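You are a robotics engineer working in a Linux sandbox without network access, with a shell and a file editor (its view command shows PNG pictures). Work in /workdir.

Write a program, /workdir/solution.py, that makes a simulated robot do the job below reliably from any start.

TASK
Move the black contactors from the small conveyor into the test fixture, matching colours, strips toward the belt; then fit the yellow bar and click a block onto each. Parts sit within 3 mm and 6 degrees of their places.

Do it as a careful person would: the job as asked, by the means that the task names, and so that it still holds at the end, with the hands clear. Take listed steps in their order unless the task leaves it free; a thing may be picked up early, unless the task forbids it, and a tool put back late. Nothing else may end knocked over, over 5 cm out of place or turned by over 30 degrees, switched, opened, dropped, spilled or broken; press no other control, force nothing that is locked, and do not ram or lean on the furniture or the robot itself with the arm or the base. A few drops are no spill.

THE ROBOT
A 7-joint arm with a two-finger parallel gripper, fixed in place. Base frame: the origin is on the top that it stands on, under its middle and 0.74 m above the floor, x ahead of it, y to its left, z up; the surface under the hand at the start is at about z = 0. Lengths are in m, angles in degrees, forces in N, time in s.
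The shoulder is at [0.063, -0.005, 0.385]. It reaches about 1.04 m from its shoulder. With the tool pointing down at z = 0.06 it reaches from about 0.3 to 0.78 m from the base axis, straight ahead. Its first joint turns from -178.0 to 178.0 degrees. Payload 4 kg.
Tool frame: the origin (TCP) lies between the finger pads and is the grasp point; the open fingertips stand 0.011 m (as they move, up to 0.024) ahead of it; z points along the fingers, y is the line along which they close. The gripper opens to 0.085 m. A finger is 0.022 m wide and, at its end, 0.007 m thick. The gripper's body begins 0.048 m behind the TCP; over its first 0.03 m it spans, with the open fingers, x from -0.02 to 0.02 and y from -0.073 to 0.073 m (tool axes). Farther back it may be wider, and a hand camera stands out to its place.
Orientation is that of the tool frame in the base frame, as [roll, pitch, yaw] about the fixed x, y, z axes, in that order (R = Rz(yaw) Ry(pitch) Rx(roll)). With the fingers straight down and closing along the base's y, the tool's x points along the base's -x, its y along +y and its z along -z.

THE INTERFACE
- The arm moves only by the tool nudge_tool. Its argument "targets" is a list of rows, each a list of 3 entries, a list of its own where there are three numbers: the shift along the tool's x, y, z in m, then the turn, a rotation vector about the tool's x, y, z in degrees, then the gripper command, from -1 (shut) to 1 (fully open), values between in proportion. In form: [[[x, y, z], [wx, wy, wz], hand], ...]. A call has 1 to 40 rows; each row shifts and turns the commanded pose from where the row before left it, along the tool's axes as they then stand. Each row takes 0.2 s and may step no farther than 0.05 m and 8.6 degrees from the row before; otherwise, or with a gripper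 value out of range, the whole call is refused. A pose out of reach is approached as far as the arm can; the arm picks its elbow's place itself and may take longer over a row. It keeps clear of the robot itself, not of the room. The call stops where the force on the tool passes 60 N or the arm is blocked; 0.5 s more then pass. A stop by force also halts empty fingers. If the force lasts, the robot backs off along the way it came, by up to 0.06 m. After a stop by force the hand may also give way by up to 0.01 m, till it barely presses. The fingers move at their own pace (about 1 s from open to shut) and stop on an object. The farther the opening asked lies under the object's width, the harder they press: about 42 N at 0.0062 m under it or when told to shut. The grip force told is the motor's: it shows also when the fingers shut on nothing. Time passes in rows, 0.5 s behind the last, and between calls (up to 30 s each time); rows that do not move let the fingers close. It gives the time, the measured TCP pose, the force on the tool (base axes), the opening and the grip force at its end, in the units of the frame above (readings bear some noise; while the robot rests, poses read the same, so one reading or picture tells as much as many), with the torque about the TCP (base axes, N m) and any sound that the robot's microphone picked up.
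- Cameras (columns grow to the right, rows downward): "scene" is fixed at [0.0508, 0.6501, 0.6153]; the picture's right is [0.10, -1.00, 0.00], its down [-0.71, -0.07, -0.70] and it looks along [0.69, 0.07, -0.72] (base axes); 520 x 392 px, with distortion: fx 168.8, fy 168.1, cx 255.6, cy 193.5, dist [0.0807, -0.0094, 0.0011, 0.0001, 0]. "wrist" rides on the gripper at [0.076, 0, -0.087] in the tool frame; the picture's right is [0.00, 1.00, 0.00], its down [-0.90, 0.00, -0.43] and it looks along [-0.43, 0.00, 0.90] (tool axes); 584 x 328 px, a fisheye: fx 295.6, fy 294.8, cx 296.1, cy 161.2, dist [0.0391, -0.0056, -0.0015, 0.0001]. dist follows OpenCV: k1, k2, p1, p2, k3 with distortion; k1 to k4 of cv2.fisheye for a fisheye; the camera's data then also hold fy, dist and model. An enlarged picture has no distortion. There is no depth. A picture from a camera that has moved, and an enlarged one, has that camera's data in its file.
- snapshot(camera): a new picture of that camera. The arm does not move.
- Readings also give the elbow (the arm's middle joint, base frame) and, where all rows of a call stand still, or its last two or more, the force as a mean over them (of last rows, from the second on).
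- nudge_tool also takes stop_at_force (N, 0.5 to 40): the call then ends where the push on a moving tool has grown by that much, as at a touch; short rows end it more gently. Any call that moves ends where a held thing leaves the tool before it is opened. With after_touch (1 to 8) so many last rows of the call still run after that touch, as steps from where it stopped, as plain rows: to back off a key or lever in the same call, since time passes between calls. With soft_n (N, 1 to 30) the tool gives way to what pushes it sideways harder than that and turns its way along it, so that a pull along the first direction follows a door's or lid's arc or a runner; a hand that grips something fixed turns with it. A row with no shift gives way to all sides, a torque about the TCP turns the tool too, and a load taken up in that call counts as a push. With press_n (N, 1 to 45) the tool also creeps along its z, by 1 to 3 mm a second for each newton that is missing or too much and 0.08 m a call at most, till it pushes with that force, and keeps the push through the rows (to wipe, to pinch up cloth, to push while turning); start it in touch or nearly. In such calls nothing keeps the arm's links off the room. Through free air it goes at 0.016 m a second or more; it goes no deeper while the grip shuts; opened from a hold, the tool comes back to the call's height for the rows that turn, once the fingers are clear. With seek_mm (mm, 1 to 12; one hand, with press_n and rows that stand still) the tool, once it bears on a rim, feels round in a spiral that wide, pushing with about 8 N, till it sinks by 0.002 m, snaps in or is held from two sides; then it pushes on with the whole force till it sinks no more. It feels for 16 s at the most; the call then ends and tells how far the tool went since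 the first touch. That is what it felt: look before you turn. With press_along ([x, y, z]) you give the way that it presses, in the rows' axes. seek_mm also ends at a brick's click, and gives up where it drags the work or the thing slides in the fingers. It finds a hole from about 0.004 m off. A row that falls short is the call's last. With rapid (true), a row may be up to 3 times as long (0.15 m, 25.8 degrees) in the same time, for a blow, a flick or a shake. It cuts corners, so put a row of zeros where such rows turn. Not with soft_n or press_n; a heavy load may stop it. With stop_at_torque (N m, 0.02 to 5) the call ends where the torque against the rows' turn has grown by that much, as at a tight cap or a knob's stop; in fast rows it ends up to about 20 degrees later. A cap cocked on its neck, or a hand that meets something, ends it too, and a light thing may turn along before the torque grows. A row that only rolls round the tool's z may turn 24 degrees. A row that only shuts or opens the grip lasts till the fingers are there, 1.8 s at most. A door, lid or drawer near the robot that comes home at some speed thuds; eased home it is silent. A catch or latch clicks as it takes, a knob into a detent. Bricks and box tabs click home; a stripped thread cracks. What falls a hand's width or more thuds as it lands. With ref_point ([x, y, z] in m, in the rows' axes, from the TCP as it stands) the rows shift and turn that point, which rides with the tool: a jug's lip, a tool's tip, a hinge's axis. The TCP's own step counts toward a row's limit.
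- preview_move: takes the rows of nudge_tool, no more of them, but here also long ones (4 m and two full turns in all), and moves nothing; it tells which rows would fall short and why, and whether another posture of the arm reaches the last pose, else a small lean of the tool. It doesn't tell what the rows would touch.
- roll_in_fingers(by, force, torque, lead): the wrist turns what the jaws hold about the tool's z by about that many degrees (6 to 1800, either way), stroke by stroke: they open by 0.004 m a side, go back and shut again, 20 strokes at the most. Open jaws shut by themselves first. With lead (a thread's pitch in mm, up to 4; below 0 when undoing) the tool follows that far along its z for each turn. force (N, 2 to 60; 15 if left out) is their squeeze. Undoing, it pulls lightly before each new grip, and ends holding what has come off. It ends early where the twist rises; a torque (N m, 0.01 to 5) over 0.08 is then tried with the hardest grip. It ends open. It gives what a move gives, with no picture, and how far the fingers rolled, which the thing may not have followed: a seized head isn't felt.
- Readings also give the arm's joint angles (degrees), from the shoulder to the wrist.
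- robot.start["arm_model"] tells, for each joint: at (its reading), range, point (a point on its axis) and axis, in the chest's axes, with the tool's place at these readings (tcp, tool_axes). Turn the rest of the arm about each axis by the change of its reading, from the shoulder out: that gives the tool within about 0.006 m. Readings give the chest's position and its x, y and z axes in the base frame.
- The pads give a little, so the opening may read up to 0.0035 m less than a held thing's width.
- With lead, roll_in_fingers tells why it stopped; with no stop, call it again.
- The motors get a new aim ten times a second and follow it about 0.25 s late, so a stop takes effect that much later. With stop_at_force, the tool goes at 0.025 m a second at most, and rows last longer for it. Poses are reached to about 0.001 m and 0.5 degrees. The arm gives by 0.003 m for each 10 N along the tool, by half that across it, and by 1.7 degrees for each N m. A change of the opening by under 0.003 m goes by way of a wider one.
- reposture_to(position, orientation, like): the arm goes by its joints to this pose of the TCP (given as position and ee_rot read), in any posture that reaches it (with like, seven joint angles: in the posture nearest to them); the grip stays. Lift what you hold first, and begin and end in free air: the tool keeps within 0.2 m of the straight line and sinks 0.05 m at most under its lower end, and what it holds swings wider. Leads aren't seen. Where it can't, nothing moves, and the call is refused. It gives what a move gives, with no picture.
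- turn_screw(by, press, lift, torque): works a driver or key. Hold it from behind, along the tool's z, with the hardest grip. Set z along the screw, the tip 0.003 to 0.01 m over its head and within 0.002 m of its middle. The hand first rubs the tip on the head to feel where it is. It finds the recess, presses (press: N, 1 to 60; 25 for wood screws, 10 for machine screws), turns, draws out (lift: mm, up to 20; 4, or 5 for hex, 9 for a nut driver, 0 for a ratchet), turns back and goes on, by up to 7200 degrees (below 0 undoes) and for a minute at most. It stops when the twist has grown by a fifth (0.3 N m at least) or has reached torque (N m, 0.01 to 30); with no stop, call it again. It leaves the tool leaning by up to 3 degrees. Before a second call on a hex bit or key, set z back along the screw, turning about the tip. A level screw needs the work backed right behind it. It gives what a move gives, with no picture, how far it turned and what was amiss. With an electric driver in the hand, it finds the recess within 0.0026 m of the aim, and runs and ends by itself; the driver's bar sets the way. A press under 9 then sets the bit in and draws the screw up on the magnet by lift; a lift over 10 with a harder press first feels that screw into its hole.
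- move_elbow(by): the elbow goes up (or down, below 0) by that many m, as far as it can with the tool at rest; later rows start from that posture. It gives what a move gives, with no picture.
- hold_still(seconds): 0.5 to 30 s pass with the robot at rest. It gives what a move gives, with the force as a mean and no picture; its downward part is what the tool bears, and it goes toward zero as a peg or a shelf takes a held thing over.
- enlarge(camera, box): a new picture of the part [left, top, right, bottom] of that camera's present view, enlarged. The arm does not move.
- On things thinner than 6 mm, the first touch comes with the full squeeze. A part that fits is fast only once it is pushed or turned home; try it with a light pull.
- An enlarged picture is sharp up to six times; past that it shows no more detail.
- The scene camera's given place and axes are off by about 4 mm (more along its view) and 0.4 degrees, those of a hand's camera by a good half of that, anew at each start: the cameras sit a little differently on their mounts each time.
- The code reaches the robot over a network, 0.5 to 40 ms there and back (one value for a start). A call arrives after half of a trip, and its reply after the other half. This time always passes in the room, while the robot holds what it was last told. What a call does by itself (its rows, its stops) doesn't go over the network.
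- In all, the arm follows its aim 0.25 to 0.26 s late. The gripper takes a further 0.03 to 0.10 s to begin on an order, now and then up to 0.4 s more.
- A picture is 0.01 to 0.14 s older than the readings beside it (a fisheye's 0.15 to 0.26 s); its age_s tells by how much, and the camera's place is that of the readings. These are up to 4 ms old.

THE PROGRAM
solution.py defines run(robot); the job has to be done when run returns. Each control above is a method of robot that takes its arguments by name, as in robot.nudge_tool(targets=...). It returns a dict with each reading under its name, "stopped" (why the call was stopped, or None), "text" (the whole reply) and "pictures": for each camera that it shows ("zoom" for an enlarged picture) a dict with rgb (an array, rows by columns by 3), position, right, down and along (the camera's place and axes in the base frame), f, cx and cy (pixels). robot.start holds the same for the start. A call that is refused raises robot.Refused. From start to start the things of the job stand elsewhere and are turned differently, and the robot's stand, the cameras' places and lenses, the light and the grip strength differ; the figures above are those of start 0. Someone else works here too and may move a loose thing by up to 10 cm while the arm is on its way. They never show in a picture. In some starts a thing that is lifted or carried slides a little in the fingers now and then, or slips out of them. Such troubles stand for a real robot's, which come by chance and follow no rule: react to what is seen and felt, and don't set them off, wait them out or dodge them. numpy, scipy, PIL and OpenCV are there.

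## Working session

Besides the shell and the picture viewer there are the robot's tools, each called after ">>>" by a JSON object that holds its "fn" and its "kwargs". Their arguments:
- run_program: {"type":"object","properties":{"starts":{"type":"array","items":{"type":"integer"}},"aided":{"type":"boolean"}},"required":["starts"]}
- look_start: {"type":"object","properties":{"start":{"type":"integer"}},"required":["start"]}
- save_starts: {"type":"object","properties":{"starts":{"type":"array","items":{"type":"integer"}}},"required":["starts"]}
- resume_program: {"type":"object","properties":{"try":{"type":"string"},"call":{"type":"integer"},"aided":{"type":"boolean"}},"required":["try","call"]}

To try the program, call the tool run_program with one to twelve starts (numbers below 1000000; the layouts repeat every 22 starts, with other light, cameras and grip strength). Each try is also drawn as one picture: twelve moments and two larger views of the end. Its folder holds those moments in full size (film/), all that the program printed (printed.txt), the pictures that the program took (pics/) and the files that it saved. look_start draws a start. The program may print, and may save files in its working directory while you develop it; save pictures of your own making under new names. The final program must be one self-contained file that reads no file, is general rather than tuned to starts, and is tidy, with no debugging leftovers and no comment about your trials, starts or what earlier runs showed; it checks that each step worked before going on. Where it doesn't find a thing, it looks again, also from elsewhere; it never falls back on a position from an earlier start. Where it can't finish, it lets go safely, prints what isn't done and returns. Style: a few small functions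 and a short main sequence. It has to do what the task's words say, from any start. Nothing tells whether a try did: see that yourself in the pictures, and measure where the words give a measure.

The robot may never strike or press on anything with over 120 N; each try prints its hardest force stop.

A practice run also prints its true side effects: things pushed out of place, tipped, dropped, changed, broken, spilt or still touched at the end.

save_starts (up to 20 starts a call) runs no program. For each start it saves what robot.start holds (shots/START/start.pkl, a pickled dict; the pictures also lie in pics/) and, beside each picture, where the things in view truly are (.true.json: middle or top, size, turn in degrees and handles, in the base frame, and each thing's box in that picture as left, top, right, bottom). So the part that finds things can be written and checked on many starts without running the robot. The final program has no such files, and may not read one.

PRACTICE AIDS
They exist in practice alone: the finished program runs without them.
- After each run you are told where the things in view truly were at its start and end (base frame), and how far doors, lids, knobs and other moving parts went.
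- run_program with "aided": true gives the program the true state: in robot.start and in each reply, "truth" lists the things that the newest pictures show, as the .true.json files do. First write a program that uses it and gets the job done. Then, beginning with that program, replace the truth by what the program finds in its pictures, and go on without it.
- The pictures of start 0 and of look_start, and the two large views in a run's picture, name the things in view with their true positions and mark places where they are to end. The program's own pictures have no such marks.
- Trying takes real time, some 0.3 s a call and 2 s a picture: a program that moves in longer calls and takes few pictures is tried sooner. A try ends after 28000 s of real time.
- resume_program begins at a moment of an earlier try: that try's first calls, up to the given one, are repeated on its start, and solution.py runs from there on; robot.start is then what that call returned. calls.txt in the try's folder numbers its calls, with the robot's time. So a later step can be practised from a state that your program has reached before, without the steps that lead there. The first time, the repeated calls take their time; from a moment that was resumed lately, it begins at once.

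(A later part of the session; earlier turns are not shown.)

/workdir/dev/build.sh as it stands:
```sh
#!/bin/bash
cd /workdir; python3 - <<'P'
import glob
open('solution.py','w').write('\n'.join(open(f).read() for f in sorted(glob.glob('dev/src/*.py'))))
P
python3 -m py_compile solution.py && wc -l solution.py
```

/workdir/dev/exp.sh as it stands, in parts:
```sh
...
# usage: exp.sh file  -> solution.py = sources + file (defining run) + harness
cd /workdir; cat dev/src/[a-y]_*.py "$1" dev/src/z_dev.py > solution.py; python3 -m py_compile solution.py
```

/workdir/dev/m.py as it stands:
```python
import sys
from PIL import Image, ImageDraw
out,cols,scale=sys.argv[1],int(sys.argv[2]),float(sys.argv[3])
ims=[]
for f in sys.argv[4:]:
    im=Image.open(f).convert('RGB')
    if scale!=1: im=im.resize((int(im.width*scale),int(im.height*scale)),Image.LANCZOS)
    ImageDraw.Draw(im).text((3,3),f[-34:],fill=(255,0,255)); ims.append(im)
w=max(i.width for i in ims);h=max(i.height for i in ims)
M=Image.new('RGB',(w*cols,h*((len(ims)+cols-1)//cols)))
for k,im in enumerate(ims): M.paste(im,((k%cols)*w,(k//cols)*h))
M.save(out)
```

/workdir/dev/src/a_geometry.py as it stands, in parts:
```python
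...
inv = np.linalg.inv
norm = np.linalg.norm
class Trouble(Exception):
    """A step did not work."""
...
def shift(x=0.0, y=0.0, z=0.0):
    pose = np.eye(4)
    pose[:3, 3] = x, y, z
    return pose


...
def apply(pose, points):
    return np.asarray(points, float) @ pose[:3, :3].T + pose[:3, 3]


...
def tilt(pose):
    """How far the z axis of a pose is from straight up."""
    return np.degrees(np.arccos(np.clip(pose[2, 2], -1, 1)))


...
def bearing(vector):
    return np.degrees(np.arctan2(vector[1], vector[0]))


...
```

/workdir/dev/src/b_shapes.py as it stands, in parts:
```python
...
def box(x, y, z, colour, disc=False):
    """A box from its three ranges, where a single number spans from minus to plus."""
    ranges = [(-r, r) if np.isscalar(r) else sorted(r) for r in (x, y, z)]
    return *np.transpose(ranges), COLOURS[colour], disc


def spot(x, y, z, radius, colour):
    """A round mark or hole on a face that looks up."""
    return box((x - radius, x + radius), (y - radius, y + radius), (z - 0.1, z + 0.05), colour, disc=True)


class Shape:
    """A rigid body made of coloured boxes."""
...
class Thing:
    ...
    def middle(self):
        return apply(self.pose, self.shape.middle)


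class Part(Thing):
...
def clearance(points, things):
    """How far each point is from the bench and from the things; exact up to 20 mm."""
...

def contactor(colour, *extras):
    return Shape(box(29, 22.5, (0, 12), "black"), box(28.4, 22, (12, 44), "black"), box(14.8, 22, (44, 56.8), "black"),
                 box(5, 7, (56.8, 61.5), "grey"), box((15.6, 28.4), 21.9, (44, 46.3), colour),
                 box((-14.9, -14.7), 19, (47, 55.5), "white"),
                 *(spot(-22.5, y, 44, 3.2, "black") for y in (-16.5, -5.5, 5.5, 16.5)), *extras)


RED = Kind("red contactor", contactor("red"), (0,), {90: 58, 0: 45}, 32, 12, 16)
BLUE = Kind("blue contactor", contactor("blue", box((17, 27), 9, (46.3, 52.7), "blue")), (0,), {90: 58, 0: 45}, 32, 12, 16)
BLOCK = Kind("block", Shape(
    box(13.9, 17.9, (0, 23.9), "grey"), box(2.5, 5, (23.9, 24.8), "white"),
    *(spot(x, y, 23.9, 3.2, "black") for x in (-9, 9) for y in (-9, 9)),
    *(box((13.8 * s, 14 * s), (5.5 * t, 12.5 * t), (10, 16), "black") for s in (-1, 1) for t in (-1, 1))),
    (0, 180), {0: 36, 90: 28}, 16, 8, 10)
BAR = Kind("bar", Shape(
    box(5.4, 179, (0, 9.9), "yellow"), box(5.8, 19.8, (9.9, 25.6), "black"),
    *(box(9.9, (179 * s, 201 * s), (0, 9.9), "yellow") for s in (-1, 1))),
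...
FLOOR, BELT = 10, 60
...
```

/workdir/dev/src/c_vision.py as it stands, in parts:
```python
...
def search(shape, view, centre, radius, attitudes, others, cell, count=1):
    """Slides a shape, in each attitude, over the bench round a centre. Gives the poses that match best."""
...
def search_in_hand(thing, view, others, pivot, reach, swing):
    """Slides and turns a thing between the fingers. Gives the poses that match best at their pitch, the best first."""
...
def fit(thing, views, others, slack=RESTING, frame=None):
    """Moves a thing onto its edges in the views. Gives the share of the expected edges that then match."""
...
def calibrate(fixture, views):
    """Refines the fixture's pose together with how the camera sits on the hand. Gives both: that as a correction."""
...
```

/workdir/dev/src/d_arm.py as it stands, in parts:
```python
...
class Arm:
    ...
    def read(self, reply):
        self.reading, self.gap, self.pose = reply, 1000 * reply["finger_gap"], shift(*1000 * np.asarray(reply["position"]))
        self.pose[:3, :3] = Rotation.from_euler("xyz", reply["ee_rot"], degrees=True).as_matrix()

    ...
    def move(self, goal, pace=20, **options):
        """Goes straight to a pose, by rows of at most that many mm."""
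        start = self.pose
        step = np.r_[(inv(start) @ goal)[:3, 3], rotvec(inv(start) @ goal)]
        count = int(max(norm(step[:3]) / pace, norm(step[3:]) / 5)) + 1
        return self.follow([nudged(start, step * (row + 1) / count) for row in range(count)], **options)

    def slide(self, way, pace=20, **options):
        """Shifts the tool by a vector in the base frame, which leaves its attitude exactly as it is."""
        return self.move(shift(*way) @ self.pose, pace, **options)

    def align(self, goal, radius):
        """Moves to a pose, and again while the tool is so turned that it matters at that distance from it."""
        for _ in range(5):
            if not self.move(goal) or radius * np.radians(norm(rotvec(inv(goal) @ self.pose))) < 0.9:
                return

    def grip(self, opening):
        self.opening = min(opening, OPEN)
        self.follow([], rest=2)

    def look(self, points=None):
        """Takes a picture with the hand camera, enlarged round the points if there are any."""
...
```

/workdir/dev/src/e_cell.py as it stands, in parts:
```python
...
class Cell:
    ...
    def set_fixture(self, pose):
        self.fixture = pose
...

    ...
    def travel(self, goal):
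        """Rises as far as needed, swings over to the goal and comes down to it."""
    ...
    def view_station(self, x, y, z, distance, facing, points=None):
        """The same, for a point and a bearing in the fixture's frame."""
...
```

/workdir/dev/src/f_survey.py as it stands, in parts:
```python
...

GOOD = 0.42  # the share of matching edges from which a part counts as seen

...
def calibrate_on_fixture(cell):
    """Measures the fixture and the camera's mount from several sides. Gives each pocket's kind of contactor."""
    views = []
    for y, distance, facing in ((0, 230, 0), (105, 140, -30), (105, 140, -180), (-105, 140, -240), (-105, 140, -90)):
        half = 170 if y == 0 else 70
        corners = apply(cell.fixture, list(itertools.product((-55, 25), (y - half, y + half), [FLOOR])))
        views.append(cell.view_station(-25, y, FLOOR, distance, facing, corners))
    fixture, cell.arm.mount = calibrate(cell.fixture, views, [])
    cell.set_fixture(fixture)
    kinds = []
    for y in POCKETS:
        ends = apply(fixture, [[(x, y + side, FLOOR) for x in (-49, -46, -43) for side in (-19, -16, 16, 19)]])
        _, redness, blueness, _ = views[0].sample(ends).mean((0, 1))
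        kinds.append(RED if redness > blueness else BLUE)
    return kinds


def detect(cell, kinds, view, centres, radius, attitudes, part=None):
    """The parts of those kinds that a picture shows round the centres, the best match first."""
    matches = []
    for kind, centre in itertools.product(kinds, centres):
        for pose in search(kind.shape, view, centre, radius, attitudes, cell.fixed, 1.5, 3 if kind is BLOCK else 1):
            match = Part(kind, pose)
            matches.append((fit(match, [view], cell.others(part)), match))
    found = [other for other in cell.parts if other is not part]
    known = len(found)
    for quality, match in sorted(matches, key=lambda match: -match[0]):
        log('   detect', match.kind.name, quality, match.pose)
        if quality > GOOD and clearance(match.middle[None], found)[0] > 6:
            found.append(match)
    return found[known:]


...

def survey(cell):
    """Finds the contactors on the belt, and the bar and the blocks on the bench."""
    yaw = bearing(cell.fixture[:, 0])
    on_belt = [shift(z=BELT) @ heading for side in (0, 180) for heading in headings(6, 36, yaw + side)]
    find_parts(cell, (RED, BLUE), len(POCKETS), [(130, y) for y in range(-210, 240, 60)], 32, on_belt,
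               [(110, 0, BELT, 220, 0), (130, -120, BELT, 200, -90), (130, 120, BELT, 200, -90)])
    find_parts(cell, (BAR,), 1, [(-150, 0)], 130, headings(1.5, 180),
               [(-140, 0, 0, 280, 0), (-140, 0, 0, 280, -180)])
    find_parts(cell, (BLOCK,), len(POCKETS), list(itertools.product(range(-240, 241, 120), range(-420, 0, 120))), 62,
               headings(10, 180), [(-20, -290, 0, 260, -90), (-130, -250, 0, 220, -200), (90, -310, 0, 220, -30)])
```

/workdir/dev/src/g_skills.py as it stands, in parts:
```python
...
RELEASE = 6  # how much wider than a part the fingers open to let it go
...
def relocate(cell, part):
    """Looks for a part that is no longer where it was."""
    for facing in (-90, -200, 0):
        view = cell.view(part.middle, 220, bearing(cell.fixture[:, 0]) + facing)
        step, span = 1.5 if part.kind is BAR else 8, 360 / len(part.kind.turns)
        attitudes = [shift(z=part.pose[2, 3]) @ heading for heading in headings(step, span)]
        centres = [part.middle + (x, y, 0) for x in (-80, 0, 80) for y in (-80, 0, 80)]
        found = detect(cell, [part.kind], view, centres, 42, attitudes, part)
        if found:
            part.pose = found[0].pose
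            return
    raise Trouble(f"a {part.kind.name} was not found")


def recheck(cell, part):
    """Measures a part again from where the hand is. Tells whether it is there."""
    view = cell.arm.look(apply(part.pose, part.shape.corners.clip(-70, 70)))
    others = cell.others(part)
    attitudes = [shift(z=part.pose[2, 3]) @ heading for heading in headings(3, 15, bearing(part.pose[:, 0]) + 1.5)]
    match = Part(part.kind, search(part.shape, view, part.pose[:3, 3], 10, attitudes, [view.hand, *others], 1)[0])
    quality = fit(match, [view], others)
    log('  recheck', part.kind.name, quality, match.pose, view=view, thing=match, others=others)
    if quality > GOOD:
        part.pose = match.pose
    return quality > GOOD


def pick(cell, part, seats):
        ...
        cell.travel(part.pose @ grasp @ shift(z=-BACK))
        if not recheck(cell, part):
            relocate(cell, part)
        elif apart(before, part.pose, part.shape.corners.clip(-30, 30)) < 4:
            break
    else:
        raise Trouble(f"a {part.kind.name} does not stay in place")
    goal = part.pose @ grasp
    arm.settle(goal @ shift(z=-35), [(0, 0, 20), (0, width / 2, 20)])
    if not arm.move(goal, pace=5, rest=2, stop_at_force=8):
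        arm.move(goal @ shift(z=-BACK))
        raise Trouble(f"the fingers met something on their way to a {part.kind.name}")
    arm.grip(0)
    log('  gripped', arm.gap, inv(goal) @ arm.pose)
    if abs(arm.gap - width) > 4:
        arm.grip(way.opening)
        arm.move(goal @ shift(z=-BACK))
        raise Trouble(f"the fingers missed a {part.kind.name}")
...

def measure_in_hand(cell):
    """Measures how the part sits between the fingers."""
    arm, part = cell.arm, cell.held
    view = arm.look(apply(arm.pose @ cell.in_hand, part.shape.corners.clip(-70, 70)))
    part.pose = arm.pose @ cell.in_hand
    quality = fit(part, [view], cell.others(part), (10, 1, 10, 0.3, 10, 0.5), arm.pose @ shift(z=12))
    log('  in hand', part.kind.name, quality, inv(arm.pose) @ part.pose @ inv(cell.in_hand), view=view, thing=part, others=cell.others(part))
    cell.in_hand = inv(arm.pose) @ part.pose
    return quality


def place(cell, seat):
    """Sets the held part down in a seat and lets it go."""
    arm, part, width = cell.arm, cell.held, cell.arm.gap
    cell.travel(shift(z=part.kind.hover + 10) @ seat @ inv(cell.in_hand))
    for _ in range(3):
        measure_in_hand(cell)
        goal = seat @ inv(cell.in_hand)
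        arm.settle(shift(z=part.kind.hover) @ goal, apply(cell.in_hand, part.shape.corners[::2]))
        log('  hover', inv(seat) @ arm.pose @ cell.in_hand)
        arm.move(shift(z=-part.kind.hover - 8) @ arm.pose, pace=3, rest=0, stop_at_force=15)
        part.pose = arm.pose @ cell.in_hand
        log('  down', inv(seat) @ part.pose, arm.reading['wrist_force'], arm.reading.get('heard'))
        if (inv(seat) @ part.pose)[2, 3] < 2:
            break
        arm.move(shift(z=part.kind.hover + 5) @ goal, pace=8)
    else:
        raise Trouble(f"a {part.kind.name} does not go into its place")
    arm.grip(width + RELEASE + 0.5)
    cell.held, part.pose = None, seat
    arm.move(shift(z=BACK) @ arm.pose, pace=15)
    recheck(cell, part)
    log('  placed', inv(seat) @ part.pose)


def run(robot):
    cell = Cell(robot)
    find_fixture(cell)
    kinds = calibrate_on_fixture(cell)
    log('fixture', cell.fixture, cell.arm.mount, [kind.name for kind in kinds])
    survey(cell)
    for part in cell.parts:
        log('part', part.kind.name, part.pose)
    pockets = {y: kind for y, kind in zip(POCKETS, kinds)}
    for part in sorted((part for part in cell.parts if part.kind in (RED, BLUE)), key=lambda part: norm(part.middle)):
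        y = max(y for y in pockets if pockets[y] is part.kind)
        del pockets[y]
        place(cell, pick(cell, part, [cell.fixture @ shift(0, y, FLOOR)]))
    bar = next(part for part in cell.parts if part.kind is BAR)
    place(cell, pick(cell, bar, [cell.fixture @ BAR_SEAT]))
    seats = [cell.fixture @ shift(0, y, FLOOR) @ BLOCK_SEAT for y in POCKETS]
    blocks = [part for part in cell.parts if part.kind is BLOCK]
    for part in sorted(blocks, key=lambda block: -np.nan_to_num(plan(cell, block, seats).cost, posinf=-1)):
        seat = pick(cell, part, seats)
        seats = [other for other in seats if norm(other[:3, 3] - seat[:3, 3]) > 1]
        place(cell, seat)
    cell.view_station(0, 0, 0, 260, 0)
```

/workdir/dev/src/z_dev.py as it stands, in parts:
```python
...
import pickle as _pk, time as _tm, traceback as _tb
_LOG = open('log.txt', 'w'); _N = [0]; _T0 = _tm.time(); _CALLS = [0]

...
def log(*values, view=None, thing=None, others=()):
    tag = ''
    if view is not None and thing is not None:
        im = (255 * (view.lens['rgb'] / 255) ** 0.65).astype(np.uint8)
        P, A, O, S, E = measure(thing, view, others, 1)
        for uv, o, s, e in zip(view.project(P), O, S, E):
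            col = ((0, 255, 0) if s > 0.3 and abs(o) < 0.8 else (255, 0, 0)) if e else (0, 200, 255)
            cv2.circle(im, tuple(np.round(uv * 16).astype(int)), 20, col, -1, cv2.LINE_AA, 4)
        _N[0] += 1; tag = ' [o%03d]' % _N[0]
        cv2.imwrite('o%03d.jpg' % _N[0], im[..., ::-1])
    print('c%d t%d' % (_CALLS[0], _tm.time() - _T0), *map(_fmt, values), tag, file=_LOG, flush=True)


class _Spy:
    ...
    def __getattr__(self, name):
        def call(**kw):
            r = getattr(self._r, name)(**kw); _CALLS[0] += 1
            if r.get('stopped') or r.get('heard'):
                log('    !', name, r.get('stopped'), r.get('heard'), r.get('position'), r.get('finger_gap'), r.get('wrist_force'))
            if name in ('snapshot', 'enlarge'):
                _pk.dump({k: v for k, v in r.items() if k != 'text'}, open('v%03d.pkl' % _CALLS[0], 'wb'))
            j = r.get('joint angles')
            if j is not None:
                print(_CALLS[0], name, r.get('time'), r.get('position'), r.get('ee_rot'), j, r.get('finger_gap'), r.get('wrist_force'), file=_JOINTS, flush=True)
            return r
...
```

View /workdir/dev/a.png

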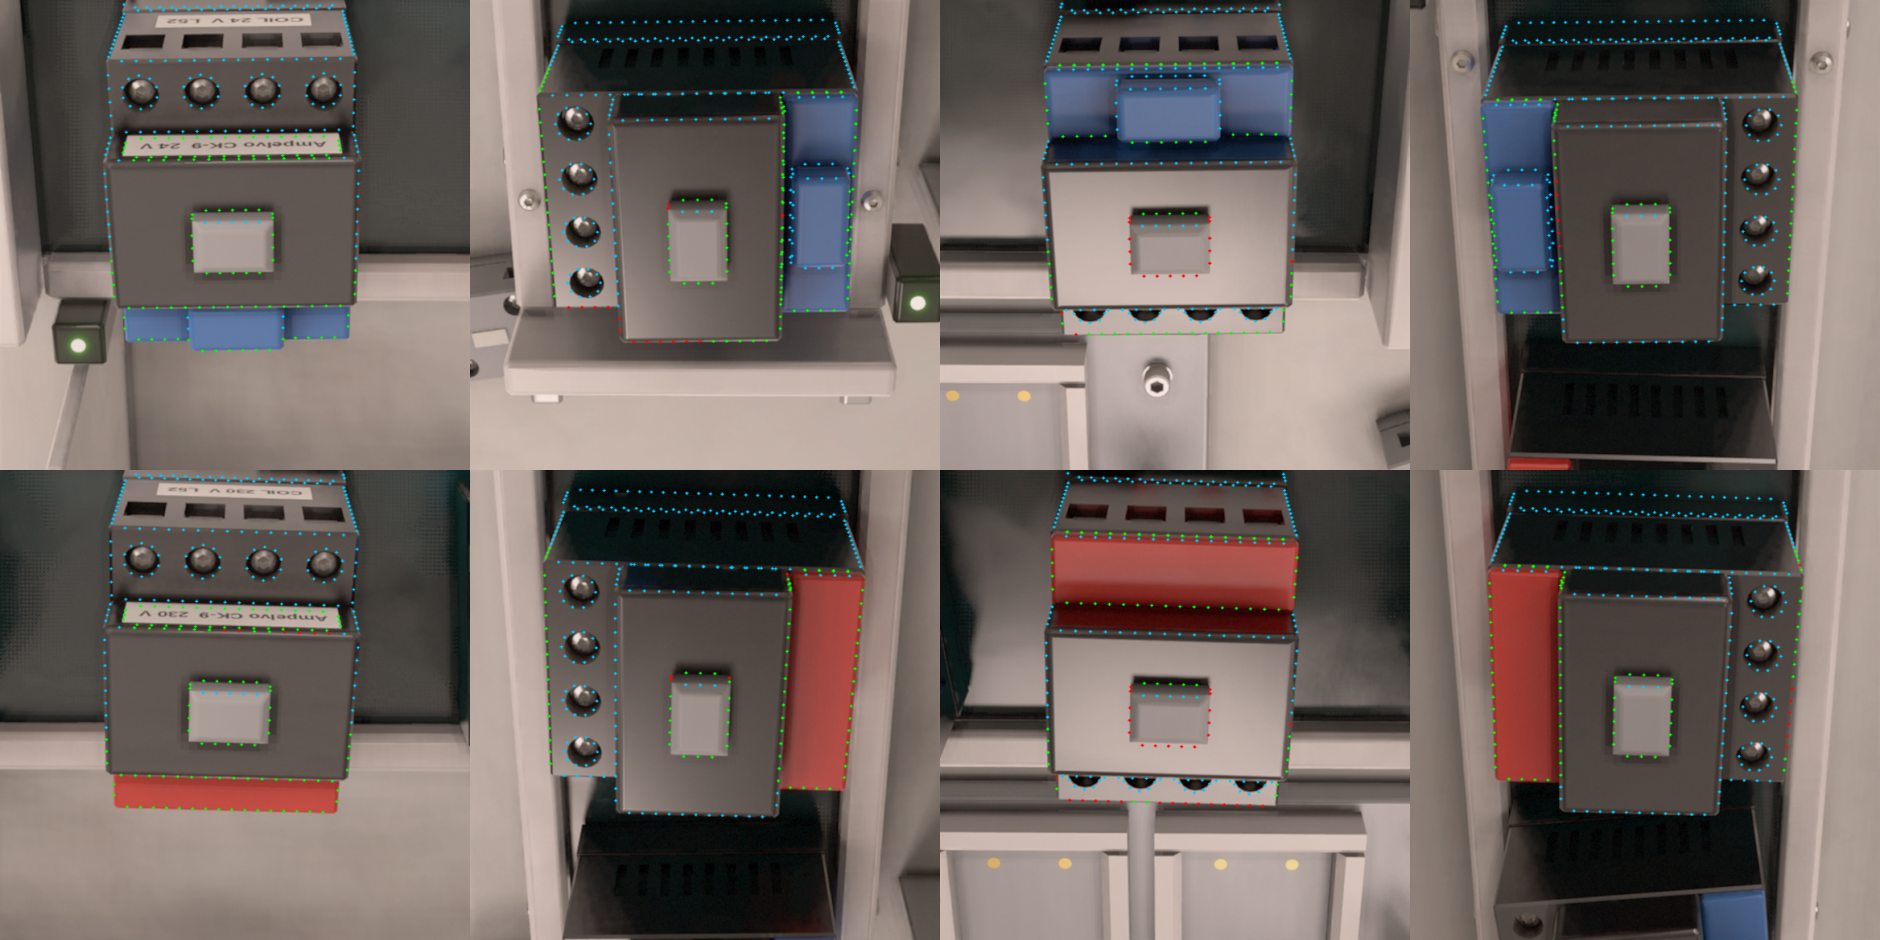

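```bash
cd /workdir; python3 - <<'E'
p='dev/src/b_shapes.py'; s=open(p).read()
a=s.index("def contactor("); b=s.index("RED = Kind")
s=s[:a]+'''def contactor(colour, *extras):
    return Shape(box(28.9, 22.4, (0, 12), "black"), box(28.5, 22, (12, 44), "black"), box(14.9, 22, (44, 56.8), "black"),
                 box(5, 7, (56.8, 61), "grey"), box((15.6, 28.4), 22.1, (44, 46.4), colour),
                 box((-15.2, -15), 19, (47, 55.5), "white"),
                 *(spot(-22.3, y, 44, 3.1, "black") for y in (-16.5, -5.5, 5.5, 16.5)), *extras)


'''+s[b:]
s=s.replace('box(13.9, 17.9, (0, 23.9), "grey"), box(2.5, 5, (23.9, 24.8), "white")','box(14, 18, (0, 24.1), "grey"), box(2.4, 5, (24.1, 25), "white")').replace("spot(x, y, 23.9,","spot(x, y, 24.1,").replace("(13.8 * s, 14 * s)","(13.9 * s, 14.1 * s)")
s=s.replace('box(5.8, 19.8, (9.9, 25.6), "black")','box(5.5, 19.7, (9.9, 24.8), "black")')
open(p,'w').write(s)

p='dev/src/f_survey.py'; s=open(p).read()
s=s.replace("GOOD = 0.42  # the share of matching edges from which a part counts as seen","GOOD = 0.5  # the share of matching edges from which a part counts as seen")
a=s.index("    for y, distance, facing in"); b=s.index("    cell.set_fixture(fixture)\n    kinds")
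s=s[:a]+'''    for y, half, distance, facing in ((0, 170, 230, 0), (105, 70, 120, -30), (70, 90, 70, -180), (-70, 90, 70, -250),
                                      (-105, 70, 140, -110)):
        corners = apply(cell.fixture, list(itertools.product((-55, 25), (y - half, y + half), [FLOOR])))
        views.append(cell.view_station(-25, y, FLOOR, distance, facing, corners))
    fixture, correction = calibrate(cell.fixture, views)
    cell.arm.camera = cell.arm.camera @ correction
'''+s[b:]
a=s.index("def detect("); b=s.index("def survey(")
s=s[:a]+'''def look_closely(cell, part):
    """An enlarged picture of a part, or of the middle of a long one."""
    return cell.arm.look(apply(part.pose, part.shape.corners.clip(-90, 90)))


def detect(cell, kinds, view, centres, radius, attitudes, lost=None):
    """Yields the unknown parts of those kinds that the picture shows round the centres, the best match first."""
    matches = []
    for kind, centre in itertools.product(kinds, centres):
        for pose in search(kind.shape, view, centre, radius, attitudes, cell.fixed, 1.5, 3 if kind is BLOCK else 1):
            match = Part(kind, pose)
            matches.append((fit(match, [view], cell.others(lost)), match))
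    checked = []
    for quality, match in sorted(matches, key=lambda match: -match[0]):
        taken = [part for part in cell.parts if part is not lost] + checked
        if quality > 0.27 and len(checked) < 9 and clearance(match.middle[None], taken)[0] > 8:
            checked.append(match)
            close = look_closely(cell, match)
            better = fit(match, [close], cell.others(lost))
            log('   detect', match.kind.name, quality, better, match.pose, view=close, thing=match, others=cell.others(lost))
            if better > GOOD:
                yield match


def find_parts(cell, kinds, count, places, radius, attitudes, viewpoints):
    """Looks from one viewpoint after the other until that many parts of those kinds are known."""
    centres = apply(cell.fixture, [(x, y, 0) for x, y in places])
    for viewpoint in viewpoints:
        for part in detect(cell, kinds, cell.view_station(*viewpoint), centres, radius, attitudes):
            cell.parts.append(part)
            if sum(part.kind in kinds for part in cell.parts) == count:
                return


'''+s[b:]
s=s.replace("range(-240, 241, 120), range(-420, 0, 120))), 62","range(-240, 241, 120), range(-420, -100, 120))), 62").replace("(-20, -290, 0, 260, -90)","(-20, -270, 0, 290, -90)")
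open(p,'w').write(s)

p='dev/src/g_skills.py'; s=open(p).read()
s=s.replace('''        found = detect(cell, [part.kind], view, centres, 42, attitudes, part)
        if found:
            part.pose = found[0].pose
''','''        for match in detect(cell, [part.kind], view, centres, 42, attitudes, part):
            part.pose = match.pose
''')
s=s.replace("view = cell.arm.look(apply(part.pose, part.shape.corners.clip(-70, 70)))","view = look_closely(cell, part)")
s=s.replace("arm.settle(goal @ shift(z=-35), [(0, 0, 20), (0, width / 2, 20)])\n    if not arm.move(goal, pace=5, rest=2, stop_at_force=8):","arm.move(goal @ shift(z=-40), rest=2)\n    if not arm.slide((goal - arm.pose)[:3, 3], pace=5, rest=2, stop_at_force=8):")
a=s.index("def measure_in_hand("); b=s.index("    arm.grip(width + RELEASE + 0.5)")
s=s[:a]+'''def measure_in_hand(cell):
    """Measures how the part sits between the fingers."""
    arm, part = cell.arm, cell.held
    part.pose = arm.pose @ cell.in_hand
    view, others, pivot = look_closely(cell, part), cell.others(part), arm.pose @ shift(z=12)
    for reach, swing in ((8, 10), (20, 40)):
        matches = [Thing(part.shape, pose) for pose in [part.pose, *search_in_hand(part, view, others, pivot, reach, swing)[:6]]]
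        quality, match = max(((fit(match, [view], others, (10, 1, 10, 0.3, 10, 0.5), pivot), match) for match in matches),
                             key=lambda match: match[0])
        log('  in hand', part.kind.name, quality, inv(pivot) @ match.pose @ inv(part.pose) @ pivot, match.middle.round(1), view=view, thing=match, others=others)
        if quality > GOOD:
            cell.in_hand = inv(arm.pose) @ match.pose
            return
    raise Trouble(f"the {part.kind.name} is not seen between the fingers")


def press_in(cell, seat):
    """Lowers the held part until it bears. Tells whether it went all the way into its seat."""
    arm, height = cell.arm, np.inf
    for _ in range(4):
        arm.slide((0, 0, seat[2, 3] - (arm.pose @ cell.in_hand)[2, 3] - 14), pace=2.5, rest=0, stop_at_force=14)
        before, height = height, (arm.pose @ cell.in_hand)[2, 3] - seat[2, 3]
        log('  down', inv(seat) @ arm.pose @ cell.in_hand, arm.reading['wrist_force'], arm.reading.get('heard'), arm.gap)
        if height < 1.5 or before - height < 1:
            break
    return height < 1.5


def place(cell, seat):
    """Sets the held part down in a seat and lets it go."""
    arm, part, width = cell.arm, cell.held, cell.arm.gap
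    cell.travel(shift(z=part.kind.hover + 10) @ seat @ inv(cell.in_hand))
    for _ in range(3):
        measure_in_hand(cell)
        arm.align(shift(z=part.kind.hover) @ seat @ inv(cell.in_hand), part.shape.radius)
        log('  hover', inv(seat) @ arm.pose @ cell.in_hand)
        arm.slide((*(seat - arm.pose @ cell.in_hand)[:2, 3], 0), rest=0)
        if press_in(cell, seat):
            break
        arm.move(shift(z=part.kind.hover + 5) @ seat @ inv(cell.in_hand), pace=8)
    else:
        raise Trouble(f"a {part.kind.name} does not go into its place")
'''+s[b:]
s=s.replace("log('fixture', cell.fixture, cell.arm.mount,","log('fixture', cell.fixture, cell.arm.camera,")
open(p,'w').write(s)

p='dev/src/z_dev.py'; s=open(p).read()
s=s.replace("""                _pk.dump(""","""                _TRUTH[:] = r.get('truth') or []
                _pk.dump(""")
s=s.replace("_LOG = open","_TRUTH = []\n_LOG = open")
s=s.replace("""        _N[0] += 1; tag = ' [o%03d]' % _N[0]
""","""        _N[0] += 1; tag = ' [o%03d]' % _N[0]
        if _TRUTH:
            x = min(_TRUTH, key=lambda x: norm(np.array(x['centre']) * 1000 - thing.middle))
            tag += ' TRUE-EST %s dyaw %.1f tilt %s/%.1f' % ((np.array(x['centre']) * 1000 - thing.middle).round(1), (x['yaw'] + 90 - bearing(thing.pose[:, 0]) + 90) % 180 - 90, x['tilt'], tilt(thing.pose))
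""")
s=s.replace("r.get('stopped'), r.get('heard')","str(r.get('stopped'))[:70], r.get('heard')")
open(p,'w').write(s)
E
dev/build.sh
```

```text
967 solution.py
```

>>> {"fn": "run_program", "kwargs": {"starts": [0], "aided": true}}

```text
start 0: the program ran to its end; ended at 236 s after 109 calls; force stops 0; side effects: mini is still touched; picture: runs/014_start0/film.png
truly, at the start (base frame, m): low volt contactor middle [0.42, 0.341, 0.091], turned -89.0 degrees; mini contactor middle [0.42, 0.423, 0.091], turned -91.0 degrees; low volt contactor middle [0.421, 0.496, 0.091], turned 96.0 degrees; mini contactor middle [0.424, 0.567, 0.091], turned -89.0 degrees; mini contactor middle [0.419, 0.705, 0.091], turned 87.0 degrees; clamping bar middle [0.147, 0.511, 0.013], turned -86.0 degrees; auxiliary block middle [0.213, 0.33, 0.012], turned -56.0 degrees; auxiliary block middle [0.219, 0.249, 0.012], turned -83.0 degrees; auxiliary block middle [0.36, 0.262, 0.012], turned 9.0 degrees; auxiliary block middle [0.303, 0.181, 0.012], turned -93.0 degrees; auxiliary block middle [0.286, 0.255, 0.012], turned -67.0 degrees; leaflet middle [0.587, 0.531, 0.243], turned -92.0 degrees
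truly, at the end (base frame, m): low volt contactor middle [0.289, 0.609, 0.041], turned -90.0 degrees; mini contactor middle [0.29, 0.678, 0.041], turned -90.0 degrees; low volt contactor middle [0.29, 0.398, 0.041], turned -90.0 degrees; mini contactor middle [0.291, 0.535, 0.044], turned -90.0 degrees; mini contactor middle [0.419, 0.705, 0.091], turned 87.0 degrees; clamping bar middle [0.147, 0.511, 0.013], turned -86.0 degrees; auxiliary block middle [0.213, 0.33, 0.012], turned -56.0 degrees; auxiliary block middle [0.219, 0.249, 0.012], turned -83.0 degrees; auxiliary block middle [0.36, 0.262, 0.012], turned 9.0 degrees; auxiliary block middle [0.303, 0.181, 0.012], turned -93.0 degrees; auxiliary block middle [0.286, 0.255, 0.012], turned -67.0 degrees; leaflet middle [0.587, 0.531, 0.243], turned -92.0 degrees
Traceback (most recent call last):
  File "solution.py", line 964, in run
    _run(_Spy(robot))
    ~~~~^^^^^^^^^^^^^
  File "solution.py", line 899, in run
    place(cell, pick(cell, part, [cell.fixture @ shift(0, y, FLOOR)]))
    ~~~~~^^^^^^^^^^^^^^^^^^^^^^^^^^^^^^^^^^^^^^^^^^^^^^^^^^^^^^^^^^^^^
  File "solution.py", line 879, in place
    raise Trouble(f"a {part.kind.name} does not go into its place")
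<run_path>.Trouble: a red contactor does not go into its place
```

```bash
cd /workdir; cut -c1-200 runs/014_start0/log.txt | grep -v "part \|force on the tool changed" | sed 's/contactor//'
```

```text
c13 t25 fixture <290.1 538.1 0.0 | 0.0 0.0 -0.0> <72.9 1.2 -85.7 | -20.0 -20.1 88.2> ['blue ', 'red contactor', 'red contactor', 'blue contactor', 'red contactor'] 
c16 t43    detect red  0.90 0.90 <423.4 567.1 60.0 | 0.0 -0.0 0.8>  [o001] TRUE-EST [ 0.6 -0.1  0.5] dyaw 0.2 tilt 0/0.0
c17 t46    detect red  0.88 0.87 <419.7 423.3 60.0 | 0.0 -0.0 -1.9>  [o002] TRUE-EST [ 0.3 -0.3  0.5] dyaw 0.9 tilt 0/0.0
c18 t48    detect blue  0.75 0.86 <419.6 341.2 60.0 | 0.0 -0.0 0.8>  [o003] TRUE-EST [ 0.4 -0.2  0.5] dyaw 0.2 tilt 0/0.0
c19 t50    detect blue  0.72 0.86 <420.8 496.3 60.0 | -0.0 -0.0 -174.3>  [o004] TRUE-EST [ 0.2 -0.3  0.5] dyaw 0.3 tilt 0/0.0
c20 t52    detect red  0.72 0.87 <418.8 705.8 60.0 | 0.0 -0.0 176.9>  [o005] TRUE-EST [ 0.2 -0.8  0.5] dyaw 0.1 tilt 0/0.0
c23 t61    detect bar 0.83 0.88 <146.8 511.0 -0.0 | 0.0 -0.0 3.9>  [o006] TRUE-EST [0.2 0.  0.6] dyaw 0.1 tilt 0/0.0
c26 t75    detect block 0.65 0.67 <303.0 181.3 0.0 | 0.0 -0.0 -3.5>  [o007] TRUE-EST [-0.  -0.3 -0.5] dyaw 0.5 tilt 0/0.0
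c27 t77    detect block 0.51 0.67 <360.7 261.4 -0.0 | 0.0 0.0 -80.5>  [o008] TRUE-EST [-0.7  0.6 -0.5] dyaw -0.5 tilt 0/0.0
c28 t78    detect block 0.46 0.66 <219.0 249.1 -0.0 | 0.0 -0.0 7.1>  [o009] TRUE-EST [ 0.  -0.1 -0.5] dyaw -0.1 tilt 0/0.0
c29 t79    detect block 0.42 0.25 <479.3 53.8 0.0 | 0.0 0.0 63.1>  [o010] TRUE-EST [-176.3  127.2   -0.5] dyaw -66.1 tilt 0/0.0
c30 t80    detect block 0.40 0.00 <69.4 176.8 0.0 | 0.0 0.0 -89.9>  [o011] TRUE-EST [149.6  72.2  -0.5] dyaw -83.1 tilt 0/0.0
c31 t81    detect block 0.36 0.28 <237.7 345.1 -0.0 | 0.0 0.0 30.3>  [o012] TRUE-EST [-24.7 -15.1  -0.5] dyaw 3.7 tilt 0/0.0
c32 t82    detect block 0.33 0.19 <212.6 337.1 0.0 | -0.0 -0.0 67.7>  [o013] TRUE-EST [ 0.4 -7.1 -0.5] dyaw -33.7 tilt 0/0.0
c33 t83    detect block 0.28 0.47 <287.9 254.9 0.0 | 0.0 0.0 23.3>  [o014] TRUE-EST [-1.9  0.1 -0.5] dyaw -0.3 tilt 0/0.0
c36 t96    detect block 0.43 0.56 <212.9 329.4 0.0 | -0.0 -0.0 33.7>  [o015] TRUE-EST [ 0.1  0.6 -0.5] dyaw 0.3 tilt 0/0.0
c37 t97    detect block 0.40 0.40 <71.8 188.7 0.0 | -0.0 0.0 -90.0>  [o016] TRUE-EST [147.2  60.3  -0.5] dyaw -83.0 tilt 0/0.0
c38 t98    detect block 0.29 0.21 <255.1 370.6 -0.0 | -0.0 -0.0 -17.6>  [o017] TRUE-EST [-42.1 -40.6  -0.5] dyaw 51.6 tilt 0/0.0
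c41 t111    detect block 0.50 0.42 <285.7 254.7 -0.0 | -0.0 0.0 -63.1>  [o018] TRUE-EST [ 0.3  0.3 -0.5] dyaw 86.1 tilt 0/0.0
c42 t112    detect block 0.32 0.13 <539.9 284.8 -0.0 | 0.0 0.0 -90.4>  [o019] TRUE-EST [-119.9   56.2   78.5] dyaw -88.6 tilt 0/0.0
c42 t112   plan blue  0.03 58 0.00 47.29 20.71 
c44 t115   recheck blue  0.74 <420.0 341.1 60.0 | -0.0 0.0 0.6>  [o020] TRUE-EST [-0.  -0.1  0.5] dyaw 0.4 tilt 0/0.0
c47 t117   gripped 57.70 <-0.2 -1.0 -0.0 | -0.2 0.0 0.0> 
c50 t125   in hand blue  0.76 <-0.2 -0.8 0.3 | -0.0 -0.4 -0.1> [289.9 607.8  64.5]  [o021] TRUE-EST [0.1 0.2 0.5] dyaw -0.2 tilt 0/0.2
c51 t127   hover <0.9 1.1 17.1 | -0.2 -0.1 -0.2> 
c53 t129   down <-0.8 -0.1 -0.2 | -0.4 -0.0 -0.1> [-0.8, -0.5, 0.3] None 57.70 
c56 t132   recheck blue  0.86 <289.3 608.6 10.0 | 0.0 0.0 -0.1>  [o022] TRUE-EST [-0.3  0.4  0.5] dyaw 0.1 tilt 0/0.0
c56 t132   placed <-0.9 0.5 -0.0 | -0.0 -0.0 -0.1> 
c56 t132   plan red  11.01 58 5.00 40.26 19.46 
c58 t135   recheck red  0.82 <420.1 423.3 60.0 | -0.0 0.0 -1.6>  [o023] TRUE-EST [-0.1 -0.3  0.5] dyaw 0.6 tilt 0/0.0
c61 t137   gripped 57.60 <0.7 1.5 -0.1 | -0.1 0.1 -0.0> 
c64 t144   in hand red  0.76 <0.1 1.5 -0.6 | 0.0 -0.7 0.1> [291.4 679.7  67.2]  [o024] TRUE-EST [-0.4  0.3 -0.2] dyaw 0.2 tilt 0/0.3
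c65 t145   hover <0.5 -1.0 15.5 | -0.3 -0.2 0.3> 
c67 t147   down <-0.3 -0.1 0.3 | -0.6 0.0 0.2> [-0.1, 0.4, 0.3] None 57.60 
c70 t150   recheck red  0.79 <289.8 678.2 10.1 | -0.0 0.0 0.1>  [o025] TRUE-EST [ 0.2 -0.2  0.4] dyaw -0.1 tilt 0/0.0
c70 t150   placed <-0.4 0.1 -0.0 | -0.0 -0.0 0.1> 
c70 t150   plan blue  12.25 58 0.00 -138.33 30.00 
c72 t154   recheck blue  0.86 <420.7 496.5 60.0 | 0.0 0.0 -174.4>  [o026] TRUE-EST [ 0.3 -0.5  0.5] dyaw 0.4 tilt 0/0.0
c75 t156   gripped 57.40 <-1.1 0.6 -0.1 | -0.2 -0.1 -0.0> 
c78 t165   in hand blue  0.75 <-0.2 0.7 -0.0 | -0.0 -0.4 0.1> [290.9 397.   67.6]  [o027] TRUE-EST [ 0.1 -0.   0.4] dyaw 0.3 tilt 0/0.6
c79 t166   hover <-0.3 0.8 17.3 | 0.1 -0.2 0.2> 
c81 t168   down <0.1 -0.9 0.2 | -0.5 -0.0 0.2> [-0.6, -0.7, 0.3] None 57.40 
c84 t172   recheck blue  0.61 <290.0 401.5 9.9 | -0.0 0.0 0.1>  [o028] TRUE-EST [-0.  -3.5  0.6] dyaw -0.1 tilt 0/0.0
c84 t172   placed <0.0 3.4 -0.0 | -0.0 -0.0 0.1> 
c84 t172   plan red  6.56 58 0.00 33.47 23.13 
c86 t179   recheck red  0.67 <423.8 566.9 60.0 | 0.0 -0.0 0.4>  [o029] TRUE-EST [0.2 0.1 0.5] dyaw 0.6 tilt 0/0.0
c89 t182   gripped 57.60 <-0.1 -0.2 -0.2 | 0.3 0.2 -0.0> 
c91 t186     ! nudge_tool None thud [0.2895, 0.5386, 0.0804] 0.03 [-0.1, -2.9, 8.3] 
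c92 t189   in hand red  0.51 <8.2 -1.6 6.8 | -0.0 -4.9 -0.2> [288.3 547.1  64.3]  [o030] TRUE-EST [  1.7  -8.1 -23.3] dyaw -0.1 tilt 0/4.9
c93 t191   hover <-1.0 5.2 25.7 | 0.0 -0.5 0.1> 
c95 t193   down <-1.4 4.8 26.0 | 0.5 -0.4 0.3> [-1.6, -1.3, 2.4] None 30.20 
c96 t194   down <-0.7 4.9 25.8 | 0.3 -0.6 0.2> [-0.4, -0.7, 1.2] None 30.20 
c98 t198   in hand red  0.59 <-1.2 -0.5 -0.0 | -0.0 -3.8 -0.0> [288.8 540.6  66.1]  [o031] TRUE-EST [  1.2  -4.6 -23.1] dyaw -0.2 tilt 5/2.7
c99 t199   hover <-1.3 0.7 26.4 | -0.6 -0.3 0.2> 
c101 t201   down <-1.3 0.8 26.3 | -1.0 -0.3 0.2> [-0.9, -0.5, 2.9] None 30.20 
c102 t202   down <-1.2 1.5 26.2 | -1.1 -0.6 0.1> [-0.5, -0.1, 2.0] None 30.20 
c104 t205   in hand red  0.51 <-0.3 -0.0 0.7 | -0.0 -0.1 -0.0> [289.  538.9  66.3]  [o032] TRUE-EST [  2.   -3.9 -22.3] dyaw -0.2 tilt 7/0.3
c105 t207   hover <-1.1 0.7 25.7 | -0.2 -0.1 0.2> 
c107 t208   down <-1.1 0.5 25.7 | -0.3 -0.5 0.2> [-1.4, -1.1, 1.6] None 30.20 
c108 t209   down <-1.1 0.9 25.6 | -0.5 -0.5 0.2> [-1.1, -1.2, 2.1] None 30.20 
c109 t210 Traceback (most recent call last):
  File "solution.py", line 964, in run
    _run(_Spy(robot))
    ~~~~^^^^^^^^^^^^^
  File "solution.py", line 899, in run
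    place(cell, pick(cell, part, [cell.fixture @ shift(0, y, FLOOR)]))
    ~~~~~^^^^^^^^^^^^^^^^^^^^^^^^^^^^^^^^^^^^^^^^^^^^^^^^^^^^^^^^^^^^^
  File "solution.py", line 879, in place
    raise Trouble(f"a {part.kind.name} does not go into its place")
<run_path>.Trouble: a red  does not go into its place
 
c109 t210 end 
```

```bash
cd /workdir; R=runs/014_start0; python3 dev/m.py dev/a.png 4 0.7 $R/o0{07,13,14,15,18,16,28,30}.jpg; sed -n '/^8[6-9] /p;/^9[0-1] /p' $R/joints.txt
```

```text
87 nudge_tool 200.3 [0.4229, 0.5668, 0.1396] [-179.7, -0.2, 90.4] [49.9, 66.7, -22.1, 46.2, 21.1, 70.1, 23.9] 0.0702 [0.7, 0.7, 0.3]
88 nudge_tool 203.0 [0.4235, 0.5667, 0.0995] [-179.7, -0.2, 90.4] [50.0, 69.6, -21.4, 47.1, 21.6, 66.2, 23.6] 0.0702 [-1.3, -0.4, 0.0]
89 nudge_tool 204.3 [0.4236, 0.5668, 0.0998] [-179.7, -0.2, 90.4] [50.0, 69.6, -21.4, 47.1, 21.6, 66.2, 23.6] 0.0576 [0.3, -0.5, 0.9]
90 nudge_tool 206.7 [0.4226, 0.5665, 0.1593] [-179.7, -0.2, 90.4] [50.0, 65.2, -21.9, 45.6, 20.5, 72.0, 24.2] 0.0576 [-0.2, -0.3, -2.4]
91 nudge_tool 210.4 [0.2895, 0.5386, 0.0804] [179.6, -0.2, 89.9] [57.3, 60.0, -18.8, 75.2, 22.4, 48.1, 7.6] 0.0302 [-0.1, -2.9, 8.3]
```

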